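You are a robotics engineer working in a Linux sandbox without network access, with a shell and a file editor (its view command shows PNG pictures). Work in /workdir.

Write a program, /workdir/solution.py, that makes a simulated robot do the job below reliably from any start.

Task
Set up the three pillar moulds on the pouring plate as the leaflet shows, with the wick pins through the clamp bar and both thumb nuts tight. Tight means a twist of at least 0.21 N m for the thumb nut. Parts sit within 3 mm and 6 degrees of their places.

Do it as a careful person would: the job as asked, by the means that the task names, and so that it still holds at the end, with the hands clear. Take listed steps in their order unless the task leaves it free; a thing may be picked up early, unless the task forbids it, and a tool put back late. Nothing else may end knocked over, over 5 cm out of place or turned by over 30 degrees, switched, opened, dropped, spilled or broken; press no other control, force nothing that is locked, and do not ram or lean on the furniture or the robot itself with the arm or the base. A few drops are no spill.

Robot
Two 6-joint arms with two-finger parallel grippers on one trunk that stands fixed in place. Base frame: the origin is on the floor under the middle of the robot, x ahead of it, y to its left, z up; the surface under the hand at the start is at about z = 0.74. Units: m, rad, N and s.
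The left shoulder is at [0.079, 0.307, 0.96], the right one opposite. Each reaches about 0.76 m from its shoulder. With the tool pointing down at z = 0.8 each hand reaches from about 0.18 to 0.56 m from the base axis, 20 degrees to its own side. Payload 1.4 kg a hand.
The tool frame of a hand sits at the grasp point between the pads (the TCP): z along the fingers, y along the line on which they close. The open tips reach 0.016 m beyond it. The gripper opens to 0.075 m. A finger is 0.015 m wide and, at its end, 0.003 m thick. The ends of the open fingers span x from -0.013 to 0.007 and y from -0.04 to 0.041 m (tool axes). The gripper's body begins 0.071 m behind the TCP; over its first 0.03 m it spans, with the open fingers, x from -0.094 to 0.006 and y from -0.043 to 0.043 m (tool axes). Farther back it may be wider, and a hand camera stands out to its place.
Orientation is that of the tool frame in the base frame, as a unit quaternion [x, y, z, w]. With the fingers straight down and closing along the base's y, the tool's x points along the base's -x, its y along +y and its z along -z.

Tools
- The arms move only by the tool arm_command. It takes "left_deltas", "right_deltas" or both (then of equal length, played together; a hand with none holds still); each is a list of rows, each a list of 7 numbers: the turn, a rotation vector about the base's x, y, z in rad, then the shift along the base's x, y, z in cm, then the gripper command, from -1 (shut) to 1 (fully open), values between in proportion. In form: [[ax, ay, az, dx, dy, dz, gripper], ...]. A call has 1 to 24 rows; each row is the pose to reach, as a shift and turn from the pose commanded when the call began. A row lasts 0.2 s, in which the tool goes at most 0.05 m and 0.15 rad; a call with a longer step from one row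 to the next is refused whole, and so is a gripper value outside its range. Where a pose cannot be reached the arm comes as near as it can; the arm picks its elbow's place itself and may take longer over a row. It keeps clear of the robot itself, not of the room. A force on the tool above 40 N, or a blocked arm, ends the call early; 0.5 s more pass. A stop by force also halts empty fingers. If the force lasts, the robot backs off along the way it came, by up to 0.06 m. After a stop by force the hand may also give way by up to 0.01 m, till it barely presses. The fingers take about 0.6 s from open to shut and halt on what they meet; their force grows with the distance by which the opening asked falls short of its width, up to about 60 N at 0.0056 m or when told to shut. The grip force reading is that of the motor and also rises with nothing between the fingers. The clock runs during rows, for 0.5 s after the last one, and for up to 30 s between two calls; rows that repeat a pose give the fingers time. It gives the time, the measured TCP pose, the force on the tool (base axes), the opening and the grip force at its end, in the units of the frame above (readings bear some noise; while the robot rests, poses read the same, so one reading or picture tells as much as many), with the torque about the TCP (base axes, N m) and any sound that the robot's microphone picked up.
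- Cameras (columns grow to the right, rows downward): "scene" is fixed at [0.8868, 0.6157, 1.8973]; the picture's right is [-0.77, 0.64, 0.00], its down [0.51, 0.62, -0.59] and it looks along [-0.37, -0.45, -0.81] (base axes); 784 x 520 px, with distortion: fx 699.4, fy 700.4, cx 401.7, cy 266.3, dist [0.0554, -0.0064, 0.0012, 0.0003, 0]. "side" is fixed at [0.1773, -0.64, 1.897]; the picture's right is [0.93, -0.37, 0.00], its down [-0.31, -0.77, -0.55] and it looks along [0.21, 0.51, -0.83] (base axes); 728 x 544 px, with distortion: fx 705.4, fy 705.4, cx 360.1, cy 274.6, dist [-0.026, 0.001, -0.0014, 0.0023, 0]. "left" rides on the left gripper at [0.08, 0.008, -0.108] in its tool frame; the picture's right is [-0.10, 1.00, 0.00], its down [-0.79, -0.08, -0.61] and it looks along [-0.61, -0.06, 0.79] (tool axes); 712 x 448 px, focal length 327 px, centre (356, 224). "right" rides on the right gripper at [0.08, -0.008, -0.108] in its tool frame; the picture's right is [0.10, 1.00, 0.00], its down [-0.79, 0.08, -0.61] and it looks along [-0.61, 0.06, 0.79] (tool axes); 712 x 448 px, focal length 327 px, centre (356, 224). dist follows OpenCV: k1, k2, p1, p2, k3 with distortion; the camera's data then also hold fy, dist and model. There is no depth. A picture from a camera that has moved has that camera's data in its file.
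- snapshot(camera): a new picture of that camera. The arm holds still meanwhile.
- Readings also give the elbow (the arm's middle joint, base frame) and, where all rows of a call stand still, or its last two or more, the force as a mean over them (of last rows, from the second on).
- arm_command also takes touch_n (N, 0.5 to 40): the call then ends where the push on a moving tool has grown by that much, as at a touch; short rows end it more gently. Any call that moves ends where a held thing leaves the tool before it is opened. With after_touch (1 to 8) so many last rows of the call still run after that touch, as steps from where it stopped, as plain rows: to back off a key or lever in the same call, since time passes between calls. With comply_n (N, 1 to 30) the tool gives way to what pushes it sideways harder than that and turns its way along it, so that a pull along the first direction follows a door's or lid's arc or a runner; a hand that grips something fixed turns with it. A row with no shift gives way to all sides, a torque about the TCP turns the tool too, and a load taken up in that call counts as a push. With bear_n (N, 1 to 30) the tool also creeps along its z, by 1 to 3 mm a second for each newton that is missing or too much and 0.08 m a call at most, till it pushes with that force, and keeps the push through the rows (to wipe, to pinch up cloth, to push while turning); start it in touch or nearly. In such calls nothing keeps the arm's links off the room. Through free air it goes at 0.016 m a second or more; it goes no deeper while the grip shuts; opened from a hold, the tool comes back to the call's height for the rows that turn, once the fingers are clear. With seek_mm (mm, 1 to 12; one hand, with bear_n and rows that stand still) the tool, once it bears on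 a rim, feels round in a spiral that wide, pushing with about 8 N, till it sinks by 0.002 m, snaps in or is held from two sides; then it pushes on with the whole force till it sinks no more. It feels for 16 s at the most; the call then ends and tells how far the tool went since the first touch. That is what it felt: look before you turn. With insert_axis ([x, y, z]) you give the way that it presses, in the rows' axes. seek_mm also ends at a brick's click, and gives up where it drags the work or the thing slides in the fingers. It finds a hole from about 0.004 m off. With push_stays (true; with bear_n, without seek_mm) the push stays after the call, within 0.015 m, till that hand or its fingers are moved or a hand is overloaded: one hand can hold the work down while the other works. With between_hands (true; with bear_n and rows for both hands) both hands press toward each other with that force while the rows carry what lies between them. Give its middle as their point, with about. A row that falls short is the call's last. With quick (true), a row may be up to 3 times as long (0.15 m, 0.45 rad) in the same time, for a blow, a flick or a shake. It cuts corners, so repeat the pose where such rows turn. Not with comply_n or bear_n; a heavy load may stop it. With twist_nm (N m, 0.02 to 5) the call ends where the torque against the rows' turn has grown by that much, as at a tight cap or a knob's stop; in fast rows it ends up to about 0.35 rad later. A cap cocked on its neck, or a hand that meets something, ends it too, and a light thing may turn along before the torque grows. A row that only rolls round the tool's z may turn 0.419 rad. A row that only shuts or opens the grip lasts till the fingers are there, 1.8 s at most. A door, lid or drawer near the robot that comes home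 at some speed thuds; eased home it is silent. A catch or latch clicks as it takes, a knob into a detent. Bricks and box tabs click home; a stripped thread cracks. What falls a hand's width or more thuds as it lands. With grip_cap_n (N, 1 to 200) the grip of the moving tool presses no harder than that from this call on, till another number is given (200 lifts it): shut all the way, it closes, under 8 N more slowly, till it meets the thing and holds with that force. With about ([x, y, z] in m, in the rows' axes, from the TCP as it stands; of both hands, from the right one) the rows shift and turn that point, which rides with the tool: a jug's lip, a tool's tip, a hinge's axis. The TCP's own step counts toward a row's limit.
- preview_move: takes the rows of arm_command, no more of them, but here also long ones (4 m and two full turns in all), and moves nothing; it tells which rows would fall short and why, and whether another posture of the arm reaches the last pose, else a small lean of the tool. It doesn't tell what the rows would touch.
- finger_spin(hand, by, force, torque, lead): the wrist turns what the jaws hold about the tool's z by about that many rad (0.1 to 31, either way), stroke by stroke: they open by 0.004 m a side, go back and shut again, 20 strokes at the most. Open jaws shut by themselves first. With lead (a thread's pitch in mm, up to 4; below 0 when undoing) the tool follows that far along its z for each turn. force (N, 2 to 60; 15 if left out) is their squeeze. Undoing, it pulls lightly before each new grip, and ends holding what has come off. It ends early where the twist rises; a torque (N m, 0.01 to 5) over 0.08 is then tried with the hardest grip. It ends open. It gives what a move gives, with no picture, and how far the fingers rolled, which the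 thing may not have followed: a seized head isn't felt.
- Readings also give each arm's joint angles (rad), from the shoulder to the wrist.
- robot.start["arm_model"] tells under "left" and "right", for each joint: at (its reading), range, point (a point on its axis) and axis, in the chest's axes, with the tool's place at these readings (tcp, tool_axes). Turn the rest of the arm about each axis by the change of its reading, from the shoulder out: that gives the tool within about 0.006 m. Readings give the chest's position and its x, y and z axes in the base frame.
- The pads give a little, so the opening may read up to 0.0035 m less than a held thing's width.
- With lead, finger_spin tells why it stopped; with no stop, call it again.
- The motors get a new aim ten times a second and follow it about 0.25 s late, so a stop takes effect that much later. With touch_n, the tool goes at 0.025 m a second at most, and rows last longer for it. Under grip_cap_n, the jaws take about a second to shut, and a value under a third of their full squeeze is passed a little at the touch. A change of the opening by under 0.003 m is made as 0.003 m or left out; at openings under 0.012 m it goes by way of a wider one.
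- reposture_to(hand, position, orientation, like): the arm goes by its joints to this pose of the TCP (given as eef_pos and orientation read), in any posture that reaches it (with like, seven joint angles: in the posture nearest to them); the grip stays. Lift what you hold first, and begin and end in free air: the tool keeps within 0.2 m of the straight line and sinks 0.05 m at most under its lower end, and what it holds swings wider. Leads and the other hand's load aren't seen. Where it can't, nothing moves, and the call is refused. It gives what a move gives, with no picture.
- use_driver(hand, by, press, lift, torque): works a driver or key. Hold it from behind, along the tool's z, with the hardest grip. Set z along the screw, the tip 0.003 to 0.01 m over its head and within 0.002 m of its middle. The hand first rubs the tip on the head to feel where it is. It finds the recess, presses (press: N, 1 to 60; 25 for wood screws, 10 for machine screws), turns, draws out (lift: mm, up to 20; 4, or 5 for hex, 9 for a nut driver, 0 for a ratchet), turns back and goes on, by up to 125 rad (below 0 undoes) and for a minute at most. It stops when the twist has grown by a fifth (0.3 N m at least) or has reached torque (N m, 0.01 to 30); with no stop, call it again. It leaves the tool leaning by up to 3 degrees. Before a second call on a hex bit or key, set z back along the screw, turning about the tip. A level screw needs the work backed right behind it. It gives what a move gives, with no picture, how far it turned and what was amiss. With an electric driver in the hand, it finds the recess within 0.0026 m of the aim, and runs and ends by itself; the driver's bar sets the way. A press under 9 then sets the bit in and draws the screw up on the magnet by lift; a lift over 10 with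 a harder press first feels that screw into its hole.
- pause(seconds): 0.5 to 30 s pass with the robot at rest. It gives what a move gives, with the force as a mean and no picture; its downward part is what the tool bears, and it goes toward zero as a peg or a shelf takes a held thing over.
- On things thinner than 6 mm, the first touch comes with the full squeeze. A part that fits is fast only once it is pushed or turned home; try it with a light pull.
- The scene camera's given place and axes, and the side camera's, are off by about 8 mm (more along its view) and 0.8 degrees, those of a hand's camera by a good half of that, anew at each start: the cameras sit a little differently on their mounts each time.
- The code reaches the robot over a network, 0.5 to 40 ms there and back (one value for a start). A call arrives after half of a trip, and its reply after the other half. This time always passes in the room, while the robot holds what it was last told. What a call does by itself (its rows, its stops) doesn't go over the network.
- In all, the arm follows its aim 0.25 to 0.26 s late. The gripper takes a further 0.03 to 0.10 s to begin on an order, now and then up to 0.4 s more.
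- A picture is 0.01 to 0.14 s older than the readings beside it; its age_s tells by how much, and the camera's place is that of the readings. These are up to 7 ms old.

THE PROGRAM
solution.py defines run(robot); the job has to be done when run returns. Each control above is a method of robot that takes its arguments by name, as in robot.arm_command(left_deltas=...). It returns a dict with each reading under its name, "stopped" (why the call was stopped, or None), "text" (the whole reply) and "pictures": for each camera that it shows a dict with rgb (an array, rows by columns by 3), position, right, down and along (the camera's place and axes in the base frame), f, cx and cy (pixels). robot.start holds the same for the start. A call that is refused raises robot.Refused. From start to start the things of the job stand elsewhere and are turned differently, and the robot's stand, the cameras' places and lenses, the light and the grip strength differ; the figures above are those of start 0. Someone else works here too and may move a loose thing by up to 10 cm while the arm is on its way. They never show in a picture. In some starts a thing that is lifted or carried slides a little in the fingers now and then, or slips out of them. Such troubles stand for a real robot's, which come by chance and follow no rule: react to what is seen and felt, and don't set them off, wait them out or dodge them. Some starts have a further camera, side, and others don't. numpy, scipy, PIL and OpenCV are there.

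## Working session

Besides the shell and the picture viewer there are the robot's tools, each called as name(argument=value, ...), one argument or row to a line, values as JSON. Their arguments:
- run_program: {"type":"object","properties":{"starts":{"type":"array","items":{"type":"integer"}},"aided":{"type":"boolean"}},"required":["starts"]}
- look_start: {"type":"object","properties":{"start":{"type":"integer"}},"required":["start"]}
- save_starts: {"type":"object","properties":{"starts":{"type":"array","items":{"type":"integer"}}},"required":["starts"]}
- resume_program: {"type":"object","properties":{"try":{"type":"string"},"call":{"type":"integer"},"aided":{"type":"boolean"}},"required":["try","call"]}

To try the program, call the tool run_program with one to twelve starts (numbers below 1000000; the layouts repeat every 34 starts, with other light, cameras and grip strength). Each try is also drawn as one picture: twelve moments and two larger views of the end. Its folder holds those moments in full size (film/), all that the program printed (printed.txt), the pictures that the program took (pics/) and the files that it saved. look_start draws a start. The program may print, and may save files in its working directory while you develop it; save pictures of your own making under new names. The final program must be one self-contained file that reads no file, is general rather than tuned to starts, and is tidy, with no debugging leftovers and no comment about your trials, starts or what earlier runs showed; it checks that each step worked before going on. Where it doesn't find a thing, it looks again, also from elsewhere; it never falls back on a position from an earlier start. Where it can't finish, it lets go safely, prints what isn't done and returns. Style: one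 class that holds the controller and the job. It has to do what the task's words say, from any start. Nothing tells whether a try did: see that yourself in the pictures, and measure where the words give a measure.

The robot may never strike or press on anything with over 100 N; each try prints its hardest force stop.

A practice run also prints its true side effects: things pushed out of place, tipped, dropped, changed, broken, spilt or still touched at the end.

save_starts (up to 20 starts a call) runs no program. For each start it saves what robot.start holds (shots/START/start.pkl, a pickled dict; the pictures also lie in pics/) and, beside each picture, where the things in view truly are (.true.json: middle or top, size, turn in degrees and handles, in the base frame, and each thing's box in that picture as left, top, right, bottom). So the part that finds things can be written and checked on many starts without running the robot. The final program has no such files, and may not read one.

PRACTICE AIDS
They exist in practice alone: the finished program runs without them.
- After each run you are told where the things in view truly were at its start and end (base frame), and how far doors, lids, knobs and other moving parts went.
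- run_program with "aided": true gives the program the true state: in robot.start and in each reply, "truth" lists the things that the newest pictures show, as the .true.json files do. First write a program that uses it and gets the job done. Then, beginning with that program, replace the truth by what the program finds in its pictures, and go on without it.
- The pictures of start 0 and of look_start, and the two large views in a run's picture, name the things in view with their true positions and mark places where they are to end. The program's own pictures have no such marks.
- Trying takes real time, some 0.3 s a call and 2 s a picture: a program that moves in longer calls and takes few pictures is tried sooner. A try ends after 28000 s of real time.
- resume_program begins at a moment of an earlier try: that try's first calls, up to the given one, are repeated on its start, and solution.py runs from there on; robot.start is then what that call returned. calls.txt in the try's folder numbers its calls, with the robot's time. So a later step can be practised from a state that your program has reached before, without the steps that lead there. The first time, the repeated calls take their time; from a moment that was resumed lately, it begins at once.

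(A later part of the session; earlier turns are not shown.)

```bash
cd /workdir; cut -c1-220 runs/026_start21/printed.txt | head -90; cat dev/x10.py
```

```text
  jaws 35 35.2 0.1 799.4
  look 519 left t=801.3 al=True [-1.2  0.6 -0.3] [ 0.2 -0.3  0.1] cba0.62 cco0.48 tnu0.66 0.2
thumb nut plan 1.2656034404077614 right 20.0
  look 522 right t=810.9 al=True [-0.6 -0.9  0.3] [ 0.  -0.1  0.1] ppl0.63 tnu0.68 0.1
  look 524 right t=812.7 al=True [ 0.5  0.7 -0. ] [-0. -0.  0.] tnu0.67 0.2
  settle True 1 [[0.6, -0.3, 0.9]] sag [ 0.  2. -2. -2. -1. -1.] fr [2. 5. 2. 3. 3. 2.]
  jaws 0 28.8 37.3 815.4
  look 529 right t=820.4 al=True [ 0.1 -0.6 -1.1] [ 0.2  0.1 -0.2] ppl0.68 cba0.69 stu0.70 rtu0.62 htu0.65 tnu0.66 tnu0.67 cco0.68 0.3
  look 531 right t=822.1 al=True [-0.1  0.1  0.2] [0.  0.1 0. ] ppl0.68 cba0.68 stu0.70 rtu0.63 htu0.66 cco0.39 tnu0.66 tnu0.67 cco0.65 0.4
  settle True 0 [[-0.1, -0.6, 0.3], [-0.1, -0.6, 0.3]] sag [-1. -5.  1. -5. -3. -1.] fr [2. 5. 2. 3. 3. 2.]
  lowered [ 0.26 -0.3   1.84] [-0.18  0.05  0.02] [1.4, 0.3, 2.1] 28.8
  press lag [-2. 40. 21. 28. -8. -2.] tau [ 0.45  3.48  2.17  0.32 -0.15  0.04]
  inserted [-1.    0.43  0.32] [ 0.24 -0.06 -0.15] [0.6, -0.7, 7.3] 28.8
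  look 534 right t=825.6 al=True [ 0.5 -0.3  0.7] [ 0.  -0.2 -0. ] ppl0.66 cba0.67 stu0.70 rtu0.64 htu0.66 cco0.47 tnu0.67 tnu0.68 cco0.65 0.3
  seen at [ 0.28 -0.16  1.24] [ 0.26 -0.23 -0.2 ]
  jaws 35 34.8 0.1 827.9
  look 538 right t=829.8 al=True [-0.6  0.  -0.7] [0.  0.1 0. ] ppl0.67 cba0.69 stu0.71 rtu0.63 htu0.65 tnu0.69 cco0.65 0.3
  released at [-0.4   0.87  0.23] [  0.07   0.   120.  ]
CHECKPOINT stage 55 call 538 t=829.8 cpu=3
right 2.952678234503032 [ 97.45 -22.55] [ 0.34  0.   -0.94]
  look 540 right t=834.3 al=True [-1.3  0.8 -0.5] [-0.1 -0.4  0.3] ppl0.58 cba0.64 stu0.62 rtu0.64 tnu0.64 cco0.73 0.3
  settle True 1 [[0.4, -0.2, 1.0]] sag [-0.  3. -4.  0. -2. -1.] fr [2. 6. 2. 4. 3. 3.]
  jaws 0 29.0 36.4 838.3
turned -22.2 0.0 [-1.2, -1.5, -0.3] 29.0 842.6 1329.8375489711761
  jaws 39 39.0 0.0 843.8
  look 547 right t=847.7 al=True [-0.4  0.7  0. ] [-0.1 -0.1 -0.1] ppl0.57 cba0.64 stu0.65 rtu0.59 tnu0.64 cco0.68 0.4
     truth [([0.455, 0.129, 0.822], -89.0, 0), ([0.455, 0.128, 0.868], -89.0, 0), ([0.457, -0.001, 0.878], -125.0, 0), ([0.454, 0.259, 0.878], -53.0, 0), ([0.453, 0.259, 0.89], 23.0, 0), ([0.458, -0.001, 0.895], 173.0, 0
  height 5.3030567713577454
  settle True 0 [[-0.1, 0.8, -0.7]] sag [-0.  2. -2. -1. -3. -0.] fr [2. 6. 2. 4. 3. 3.]
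  jaws 0 29.0 38.2 849.5
turned -22.5 0.06 [0.8, 0.3, 0.3] 29.0 854.7 1350.6052792072296
  jaws 39 39.0 0.1 855.8
  look 552 right t=859.8 al=True [ 0.1 -0.5 -0.2] [-0.1 -0.   0. ] ppl0.60 cba0.63 stu0.63 rtu0.63 tnu0.66 cco0.65 0.3
     truth [([0.455, 0.129, 0.822], -89.0, 0), ([0.455, 0.128, 0.868], -89.0, 0), ([0.457, -0.001, 0.878], -125.0, 0), ([0.454, 0.259, 0.878], -53.0, 0), ([0.453, 0.259, 0.89], 23.0, 0), ([0.458, -0.001, 0.895], 53.0, 0)
  height 5.060792046151903
  settle True 0 [[1.0, 0.7, -0.1]] sag [-0.  2. -4.  3. -1. -2.] fr [2. 6. 2. 4. 3. 3.]
  jaws 0 29.0 38.1 861.4
turned -22.3 0.04 [0.1, 0.1, 1.1] 29.0 866.2 1370.8369765281677
  jaws 39 39.0 0.1 867.3
  look 557 right t=871.3 al=True [-0.1  0.9  0.3] [0.1 0.  0.1] ppl0.58 cba0.65 stu0.64 rtu0.62 tnu0.67 cco0.71 0.3
     truth [([0.455, 0.129, 0.822], -89.0, 0), ([0.455, 0.128, 0.868], -89.0, 0), ([0.458, -0.001, 0.878], -125.0, 0), ([0.454, 0.259, 0.878], -53.0, 0), ([0.453, 0.259, 0.89], 23.0, 0), ([0.458, -0.001, 0.894], -67.0, 0
  height 4.591023685451404
  settle True 0 [[-0.7, 0.5, 1.0]] sag [-1.  4. -6.  3. -3. -2.] fr [2. 6. 3. 4. 3. 3.]
  jaws 0 29.0 37.7 873.0
turned -22.4 0.01 [-0.1, -0.9, 0.7] 29.0 877.8 1391.5252449512482
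  jaws 39 39.0 0.0 879.0
  look 562 right t=882.9 al=True [ 0.  -0.1  0.1] [-0.1 -0.  -0. ] ppl0.58 cba0.64 stu0.64 rtu0.61 tnu0.66 cco0.68 0.3
     truth [([0.455, 0.129, 0.822], -89.0, 0), ([0.455, 0.128, 0.868], -89.0, 0), ([0.457, -0.001, 0.878], -125.0, 0), ([0.454, 0.259, 0.878], -53.0, 0), ([0.453, 0.259, 0.89], 23.0, 0), ([0.458, -0.001, 0.894], 174.0, 0
  height 4.105677031397732
  settle True 0 [[-0.7, -0.2, -0.6]] sag [-1.  4. -8.  4. -3. -2.] fr [2. 6. 3. 4. 3. 3.]
  jaws 0 29.0 37.4 884.6
turned -22.5 -0.03 [1.3, -0.2, 1.2] 29.0 890.6 1417.917508840561
  jaws 39 39.0 0.0 891.7
  look 567 right t=895.7 al=True [-0.  -0.  -0.1] [ 0. -0.  0.] ppl0.57 cba0.62 stu0.64 rtu0.62 tnu0.67 cco0.71 0.3
     truth [([0.455, 0.129, 0.822], -89.0, 0), ([0.455, 0.128, 0.868], -89.0, 0), ([0.457, -0.001, 0.878], -125.0, 0), ([0.454, 0.259, 0.878], -53.0, 0), ([0.453, 0.259, 0.89], 23.0, 0), ([0.458, -0.001, 0.893], 54.0, 0)
  height 3.7648081084325327
CHECKPOINT stage 56 call 567 t=895.7 cpu=6
right 2.9462786398740572 [ 97.4 -22.6] [ 0.34  0.   -0.94]
  look 569 right t=897.8 al=True [-0.1 -0.3  0.1] [0.  0.  0.1] ppl0.59 cba0.65 stu0.67 rtu0.66 tnu0.65 cco0.72 0.3
  settle True 0 [[0.0, 0.6, -0.7]] sag [-0.  0.  1. -2. -2. -2.] fr [2. 6. 3. 4. 3. 3.]
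  jaws 0 29.0 35.9 901.2
CHECKPOINT stage 60 call 571 t=901.2 cpu=6
turned 67.7 0.04 [0.3, 0.0, -0.8] 29.0 902.8 1433.294825553894
turned 38.1 0.03 [-0.7, 1.0, -3.0] 29.0 904.3 1438.501053094864
turned 7.6 0.06 [1.0, 0.7, -0.6] 29.0 905.9 1443.7229499816895
turned -22.3 0.06 [1.7, -0.4, -0.7] 29.0 907.4 1449.4940004348755
  jaws 39 39.0 0.0 908.6
  look 578 right t=912.5 al=True [-0.1  0.6  0.1] [-0.   0.1  0. ] ppl0.57 cba0.64 stu0.62 rtu0.62 tnu0.67 cco0.69 0.4
     truth [([0.455, 0.129, 0.822], -89.0, 0), ([0.455, 0.128, 0.868], -89.0, 0), ([0.457, -0.001, 0.878], -125.0, 0), ([0.454, 0.259, 0.878], -53.0, 0), ([0.453, 0.259, 0.89], 23.0, 0), ([0.458, -0.001, 0.893], -65.0, 0
  height 3.4503939992028165
  settle True 0 [[0.1, 0.8, 0.1]] sag [-0.  1. -0. -1. -2. -4.] fr [2. 6. 3. 4. 3. 3.]
  jaws 0 29.0 37.3 914.1
CHECKPOINT stage 60 call 579 t=914.1 cpu=7
turned 67.9 0.01 [0.4, 0.5, 1.4] 29.0 916.0 1464.1708393096924
turned 38.1 0.03 [0.1, 1.1, -0.6] 29.0 917.6 1470.0364303588867
turned 7.9 0.01 [-1.2, 0.0, -0.3] 29.0 919.2 1476.1504600048065
turned -22.1 0.02 [-0.4, -1.2, 0.3] 29.0 920.7 1482.0781662464142
  jaws 39 38.9 0.0 921.9
  look 586 right t=925.8 al=True [-0.1 -0.  -0.2] [ 0.  -0.1 -0.1] ppl0.58 cba0.64 stu0.63 rtu0.63 tnu0.66 cco0.69 0.3
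     truth [([0.455, 0.129, 0.822], -89.0, 0), ([0.455, 0.128, 0.868], -89.0, 0), ([0.457, -0.001, 0.878], -125.0, 0), ([0.454, 0.259, 0.878], -53.0, 0), ([0.453, 0.259, 0.89], 23.0, 0), ([0.458, -0.001, 0.893], 176.0, 0
  height 3.1049505282429664
  settle True 0 [[0.1, -0.3, 0.1]] sag [-0. -2.  4. -5. -2. -2.] fr [2. 5. 2. 4. 3. 3.]
  jaws 0 29.0 37.6 927.5
CHECKPOINT stage 60 call 587 t=927.5 cpu=7
turned 67.9 0.02 [-0.8, -0.3, -0.7] 29.0 929.5 1497.1000380516052
turned 37.9 0.04 [1.1, 0.4, 0.9] 29.0 931.0 1503.1559283733368
turned 8.0 0.05 [0.1, -0.7, -0.7] 29.0 932.6 1508.9665923118591
turned -22.0 0.01 [0.2, -0.4, 0.5] 29.0 934.1 1514.9158945083618
  jaws 39 38.9 0.0 935.3
  look 594 right t=939.2 al=True [ 0.1 -0.1  0. ] [-0.  0.  0.] ppl0.57 cba0.65 stu0.63 rtu0.64 tnu0.67 cco0.70 0.3


def tru(m):
    print('     truth', [(x['centre'], x.get('yaw'), x.get('tilt')) for x in m.now if x['name'][-3:] in ('nut', 'lar', 'bar', 'ate') and x['centre'][2] > .82])


def strokes(m, nut, count, sub=20):
    sw = m.swing(m.where(nut)[:3, 3])
    arm = sw.arm
    print(arm.hand, sw.value, sw.yaws[[0, -1]] / DEG, sw.link[:3, 2])

    def at(yaws, dz=0):
        return np.array([pose(m.where(nut)[:3, 3] + [0, 0, dz], yaw=y) @ sw.link for y in yaws])

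    arm.grip = 41
    m.reach(arm, at(sw.yaws[:1])[0] @ pose([0, 0, -30]))
    m.look(arm)
    m.glide(arm, at(sw.yaws[:1])[0], pace=8)
    for k in range(count):
        m.settle(arm, at(sw.yaws[:1])[0], PAD[None], 1.2)
        m.jaws(arm, 0, grip_cap_n=40)
        if sub < 20:
            m.save(60)
        for i in range(1, len(sw.yaws), sub):
            path = m.joints_for(arm, at(sw.yaws[i:i + sub], -1), arm.q)[0]
            m.drive(arm, path, free=False, twist_nm=.15)
            print('turned', round(heading(m.where(arm.tool) @ inv(sw.link)) / DEG, 1), round(m.twist_felt(arm, nut), 2), m.reply[arm.hand + '_ft_force'], round(arm.opening, 1), m.reply['time_s'], time.time() % 10000)
            if m.reply['stopped'] or m.twist_felt(arm, nut) > .15:
                print(m.reply['text'])
                m.look(arm); tru(m)
                m.save(61)
                return
        m.jaws(arm, 39)
        m.drive(arm, m.joints_for(arm, at(sw.yaws[::-1][1:]), arm.q)[0])
        m.P[nut.block, nut.block] += spread(0, .6, 0, 0)
        m.look(arm); tru(m)
        print('  height', nut.T[2, 3] - 130)


def run(robot):
    m = Dev.start(robot)
    arm = m.arms['left']
    A = arm.load
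    m.release(arm, pose([-130, 0, 131.5]), m.plate)
    A.placed = True
    B = m.mount('thumb nut', m.plate, pose([130, 0, 135]), 7.5, 25)
    m.save(55)
    strokes(m, B, 5)
    m.save(56)
    strokes(m, B, 8, 4)
```

```bash
cd /workdir; time python3 dev/feas.py 40 1 5 6 10 14 15 16 17 23; python3 dev/feas.py 48 1 5 6 10 14 15 16 17 23; python3 dev/feas.py 0 0 2 18 24 28 32
```

```text
 1 [558. 180.] L00:0.7 L00:0.4 L20:1.4 L10:0.6 L30:1.1 L20:0.7 L40:1.6 L40:1.6 L30:1.4 L20:3.0 L30:2.4 L20:2.4 L40:2.0 R40:1.9
 5 [560. 183.] L00:0.9 L00:0.4 L20:1.5 L10:0.6 L30:1.1 L20:0.7 L40:1.6 L40:1.5 L30:1.4 L30:3.4 L30:2.4 L20:2.3 L40:2.0 R40:1.9
 6 [551. 145.] L00:0.7 L00:0.4 L20:1.4 L10:0.5 L30:1.1 L20:0.7 L40:1.6 R50:1.8 L30:1.5 L20:3.0 L30:2.6 L30:2.4 L50:2.3 R30:1.6
10 [557. 148.] L00:1.1 L10:0.4 L20:1.4 L10:0.6 L30:1.1 L20:0.7 L40:1.6 R50:1.9 L30:1.5 L30:3.3 L30:2.5 L30:2.4 L50:2.3 R30:1.6
14 [563.  41.] L50:2.5 L20:0.8 L30:1.8 L10:0.8 L20:0.9 L30:1.1 L40:1.7 R40:1.4 R30:1.4 L30:3.4 R50:3.3 R20:2.1 R50:2.4 R20:1.4
15 [565. 198.] L00:1.4 L00:0.4 L30:1.7 L20:0.8 L30:1.2 L20:0.7 L40:1.5 L40:1.5 L30:1.3 L30:4.0 L30:2.4 L20:2.2 L40:1.9 R40:1.9
16 [552. 281.] L00:0.8 L00:0.3 L30:1.7 L20:0.7 L30:1.3 L10:0.6 L10:1.4 L30:1.2 L20:1.2 L00:2.3 L20:2.0 L20:2.0 L30:1.6 L40:2.0
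17 [553. 275.] L00:0.8 L00:0.3 L30:1.7 L20:0.7 L40:1.4 L10:0.6 L10:1.5 L30:1.2 L20:1.2   XXXX  L20:2.0 L20:2.0 L30:1.6 L40:2.0
23 [565. 294.] L50:1.9 L00:0.4 L30:1.8 L20:0.9 L40:1.5 L10:0.7 L40:1.5 L30:1.1 L20:1.2   XXXX  L20:2.1 L20:2.0 L30:1.6 L40:1.9
 1 [558. 180.] L00:0.5 L00:0.3 L20:1.4 L10:0.5 L30:1.1 L20:0.7 L10:1.4 L40:1.6 L30:1.4 L00:2.6 L30:2.4 L20:2.2 L40:2.0 R30:1.8
 5 [560. 183.] L00:0.6 L00:0.4 L20:1.5 L10:0.6 L30:1.1 L20:0.7 L10:1.5 L40:1.5 L30:1.4 L20:2.9 L30:2.4 L20:2.2 L40:2.0 R30:1.8
 6 [551. 145.] L00:0.5 L00:0.4 L20:1.4 L10:0.5 L30:1.1 L20:0.7 L10:1.5 L50:1.8 L30:1.5 L00:2.7 L30:2.6 L30:2.4 L50:2.3 R30:1.6
10 [557. 148.] L00:0.7 L00:0.4 L20:1.4 L10:0.6 L30:1.1 L20:0.7 L40:1.6 L50:1.8 L30:1.5 L20:2.9 L30:2.5 L30:2.4 L50:2.3 R30:1.6
14 [563.  41.] L50:2.5 L20:0.8 L30:1.8 L10:0.7 L20:0.9 L30:1.1 L40:1.7 R40:1.4 R30:1.4 L30:3.1 R50:3.2 R20:2.1 R50:2.3 R20:1.4
15 [565. 198.] L00:1.0 L00:0.4 L30:1.7 L20:0.8 L30:1.2 L20:0.7 L40:1.5 L40:1.5 L30:1.3 L30:3.8 L30:2.4 L20:2.1 L40:1.9 R40:1.9
16 [552. 281.] L00:0.7 L00:0.3 L30:1.7 L20:0.7 L30:1.3 L10:0.6 L10:1.2 L30:1.2 L20:1.2 L00:2.2 L20:2.0 L20:2.0 L30:1.6 L40:2.0
17 [553. 275.] L00:0.7 L00:0.3 L30:1.7 L20:0.7 L40:1.4 L10:0.6 L10:1.2 L30:1.2 L20:1.2 (l00)   L20:2.0 L20:2.0 L30:1.6 L40:2.0
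23 [565. 294.] L50:1.9 L00:0.4 L30:1.8 L20:0.9 L40:1.5 L10:0.6 L40:1.5 L30:1.1 L20:1.2   XXXX  L20:2.0 L20:2.0 L30:1.6 L40:1.9
 0 [514.  45.] L50:2.4 L20:0.8 L30:1.8 L10:0.7 L20:0.7 L30:1.2 L40:1.7 R40:1.4 R30:1.4 L30:3.0 L50:3.2 R20:2.1 R50:2.4 R20:1.4
 2 [509. 180.] L00:0.4 L00:0.3 L10:1.2 L20:0.8 L10:0.5 L20:0.7 L10:1.3 L40:1.4 L30:1.4 L00:2.6 L30:2.4 L20:2.2 L40:1.9 R30:1.8
18 [510. 275.] L00:0.5 L00:0.3 L20:1.4 L30:1.1 L10:0.5 L10:0.6 L10:1.4 L20:1.0 L20:1.2 L00:2.2 L20:2.0 L20:2.0 L20:1.3 L30:1.7
24 [515. 151.] L00:0.7 L00:0.4 L10:1.3 L20:0.8 L10:0.5 L20:0.7 L30:1.6 L40:1.4 L30:1.4 L20:3.0 L30:2.4 L30:2.4 L40:1.9 R30:1.6
28 [508.  80.] L50:2.5 L10:0.5 L20:1.4 L10:0.6 L20:0.7 L20:0.8 L40:1.7 R40:1.5 R40:1.6 L30:2.9 L40:2.8 R20:2.2 L50:2.4 R20:1.4
32 [508. 280.] L00:0.5 L00:0.3 L20:1.4 L30:1.1 L10:0.5 L10:0.6 L10:1.3 L20:0.9 L20:1.2 L00:2.2 L20:2.0 L20:2.0 L20:1.3 L30:1.6
real	0m24.916s
user	0m23.642s
sys	0m0.485s
```

```bash
cd /workdir; grep -n -B2 -A14 "round seal plan" runs/01[1-7]_start21/printed.txt | cut -c1-200 | tail -40; cat runs/018_start21/printed.txt | cut -c1-200 | head -40
```

```text
runs/014_start21/printed.txt-16-  released at [0.13 0.29 0.12] [-0.02  0.16 59.99]
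runs/014_start21/printed.txt-17-CHECKPOINT stage 1 call 53 t=112.9 cpu=4
runs/014_start21/printed.txt:18:round seal plan 0.23987595770600326 left 0.0
runs/014_start21/printed.txt-19-  look 56 left t=122.2 al=True [-0.4  0.4  1.4] [-0.1 -0.2 -0.3] ppl0.67 cba0.73 rse0.71 hse0.63 sse0.65 wpi0.73 wpi0.71 0.2
runs/014_start21/printed.txt-20-  look 58 left t=124.2 al=True [-0.1  0.7 -0.2] [ 0.  -0.   0.2] ppl0.67 cba0.73 rse0.71 hse0.67 wpi0.73 0.2
runs/014_start21/printed.txt-21-  settle True 2 [[-0.3, -0.5, -0.9]] sag [ 1. -6.  4. -4.  3.  1.] fr [2. 6. 3. 4. 2. 2.]
runs/014_start21/printed.txt-22-  jaws 0 41.5 7.6 128.6
runs/014_start21/printed.txt-23-  look 65 left t=139.3 al=True [-1.3 -1.1 -0.5] [ 0.3 -0.   0.1] ppl0.65 cba0.76 rse0.70 hse0.73 htu0.73 0.3
runs/014_start21/printed.txt-24-  look 67 left t=140.9 al=True [-0.5 -0.6 -0.1] [-0.   0.  -0.1] ppl0.66 cba0.76 rse0.69 hse0.69 htu0.74 0.4
runs/014_start21/printed.txt-25-  settle True 4 [[-0.0, -0.3, 0.3], [-0.0, -0.3, 0.3]] sag [-0. -4. -0. -1.  0. -1.] fr [1. 6. 3. 1. 2. 3.]
runs/014_start21/printed.txt-26-  lowered [-0.9  -1.41  0.6 ] [-0.05 -0.06 -0.05] [-1.9, 1.2, -0.2] 41.5
runs/014_start21/printed.txt-27-  press lag [ -2.  36.  17. -29. -14.  -5.] tau [-0.17  2.71  1.46 -0.13 -0.16  0.02]
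runs/014_start21/printed.txt-28-  inserted [-0.16 -1.38 -1.01] [-0.23  0.08 -0.06] [0.5, -0.6, 6.5] 41.5
runs/014_start21/printed.txt-29-  look 74 left t=147.4 al=True [-0.   0.2  0.1] [ 0. -0.  0.] ppl0.65 cba0.76 rse0.68 hse0.70 htu0.74 0.3
runs/014_start21/printed.txt-30-  seen at [ 0.04 -0.75 -1.36] [1.77 0.66 0.07]
runs/014_start21/printed.txt-31-  jaws 50.2 50.5 0.0 149.6
runs/014_start21/printed.txt-32-  look 78 left t=151.6 al=True [ 0.2 -0.1 -0.8] [-0.1  0.1 -0. ] ppl0.68 cba0.75 rse0.66 hse0.74 htu0.71 0.3
clamp bar plan 2.129157555849646 left 10.0
  look 260 left t=397.0 al=True [-0.1 -0.6 -0.5] [-0.2  0.  -0.1] ppl0.66 cba0.73 stu0.68 rtu0.62 0.3
  look 262 left t=398.9 al=True [0.5 0.1 0.3] [ 0.1 -0.   0.1] ppl0.63 cba0.75 stu0.65 0.2
  settle True 2 [[0.3, 0.1, -0.4]] sag [ 3. -1.  1. -5.  3.  1.] fr [2. 6. 4. 4. 4. 3.]
  jaws 0 21.5 33.5 403.0
  look 268 left t=407.0 al=True [-0.3  0.9 -1.6] [-0.3  0.  -0.3] ppl0.70 cba0.74 rse0.68 stu0.69 rtu0.65 wpi0.59 0.3
  look 270 left t=410.0 al=True [-0.4 -0.4  0. ] [ 0.1 -0.   0.2] ppl0.65 cba0.74 rtu0.64 0.2
  settle True 2 [[0.1, 0.1, 0.1], [0.2, 0.1, -0.3]] sag [ 0. -3. -3. -1. -3.  0.] fr [2. 6. 3. 4. 4. 3.]
  entered [ 0.35 -0.55 23.4 ] [ 0.01 -0.17 -0.05] [-0.3, -0.3, -0.4] 21.5
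  lowered [ 0.81 -0.47  0.91] [ 0.01 -0.33 -0.03] [0.4, 0.4, 0.7] 21.5
  press lag [ -2.  36.  29. -15. -14.   1.] tau [ 0.04  2.76  1.58 -0.11 -0.07  0.  ]
  inserted [ 0.08 -0.14 -0.36] [ 0.01  0.15 -0.08] [-0.1, 0.2, 6.8] 21.5
  look 276 left t=417.6 al=True [-0.   0.3  0.6] [-0.1 -0.   0.1] ppl0.66 cba0.71 rtu0.66 0.2
  seen at [0.1  0.27 0.41] [-0.02  0.13  0.04]
  jaws 28 27.4 0.0 420.0
  look 280 left t=421.9 al=True [ 0.2  0.6 -0.8] [ 0.1 -0.  -0. ] ppl0.67 cba0.73 stu0.65 rtu0.64 0.3
  released at [0.42 0.2  0.05] [-0.03  0.04 -0.12]
CHECKPOINT stage 10 call 280 t=421.9 cpu=3
collar plan 2.3767949047642976 left 29.999999999999996
  look 282 left t=427.5 al=True [0.8 0.1 1.3] [ 0.1  0.  -0. ] cco0.73 tnu0.66 tnu0.66 0.2
  look 284 left t=429.2 al=True [ 0.4 -0.1  0. ] [-0. -0. -0.] cco0.71 tnu0.65 tnu0.68 0.2
  settle True 3 [[-0.7, -0.5, -1.2]] sag [ 0. -4.  1. -2.  2.  0.] fr [2. 7. 4. 2. 5. 4.]
  jaws 0 20.8 36.0 433.5
  look 292 left t=442.0 al=True [-0.1 -0.3  0.5] [-0.   0.1 -0.1] ppl0.63 cba0.70 rtu0.55 htu0.71 cco0.67 0.2
  look 294 left t=443.6 al=True [0.2 0.6 0.2] [ 0. -0.  0.] ppl0.64 cba0.71 rtu0.55 htu0.70 cco0.68 0.2
  settle True 1 [[-0.4, -0.1, 0.6], [-0.4, -0.1, 0.6]] sag [ 1. -5.  6. -7.  0.  0.] fr [2. 7. 3. 2. 5. 4.]
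  entered [-0.1   0.39 10.87] [-0.04  0.08  0.02] [-1.1, 0.2, 0.5] 20.8
  lowered [-0.25  0.82 -0.16] [-0.07  0.08  0.13] [0.1, 0.5, 0.8] 20.8
  press lag [ 2. 32. 32. 48.  2.  1.] tau [ 0.03  1.65  1.61  0.52  0.03 -0.03]
  inserted [-1.29 -0.06 -3.1 ] [ 0.1   0.3  -0.06] [0.9, 0.0, 4.3] 20.8
  look 299 left t=449.4 al=True [ 0.2 -0.3  0.5] [-0.1 -0.1  0. ] ppl0.63 cba0.36 rtu0.58 htu0.72 cco0.66 0.4
  seen at [ 0.25  0.19 -1.64] [0.17 0.32 0.19]
  jaws 28 27.9 0.1 451.8
  look 303 left t=453.7 al=True [-0.3  0.3 -0.7] [ 0.3  0.1 -0.3] ppl0.64 cba0.68 stu0.68 rtu0.59 htu0.70 cco0.69 0.3
  released at [ 0.09 -0.51 -0.13] [-0.01  0.02 90.  ]
CHECKPOINT stage 11 call 303 t=453.7 cpu=5
Traceback (most recent call last):
```

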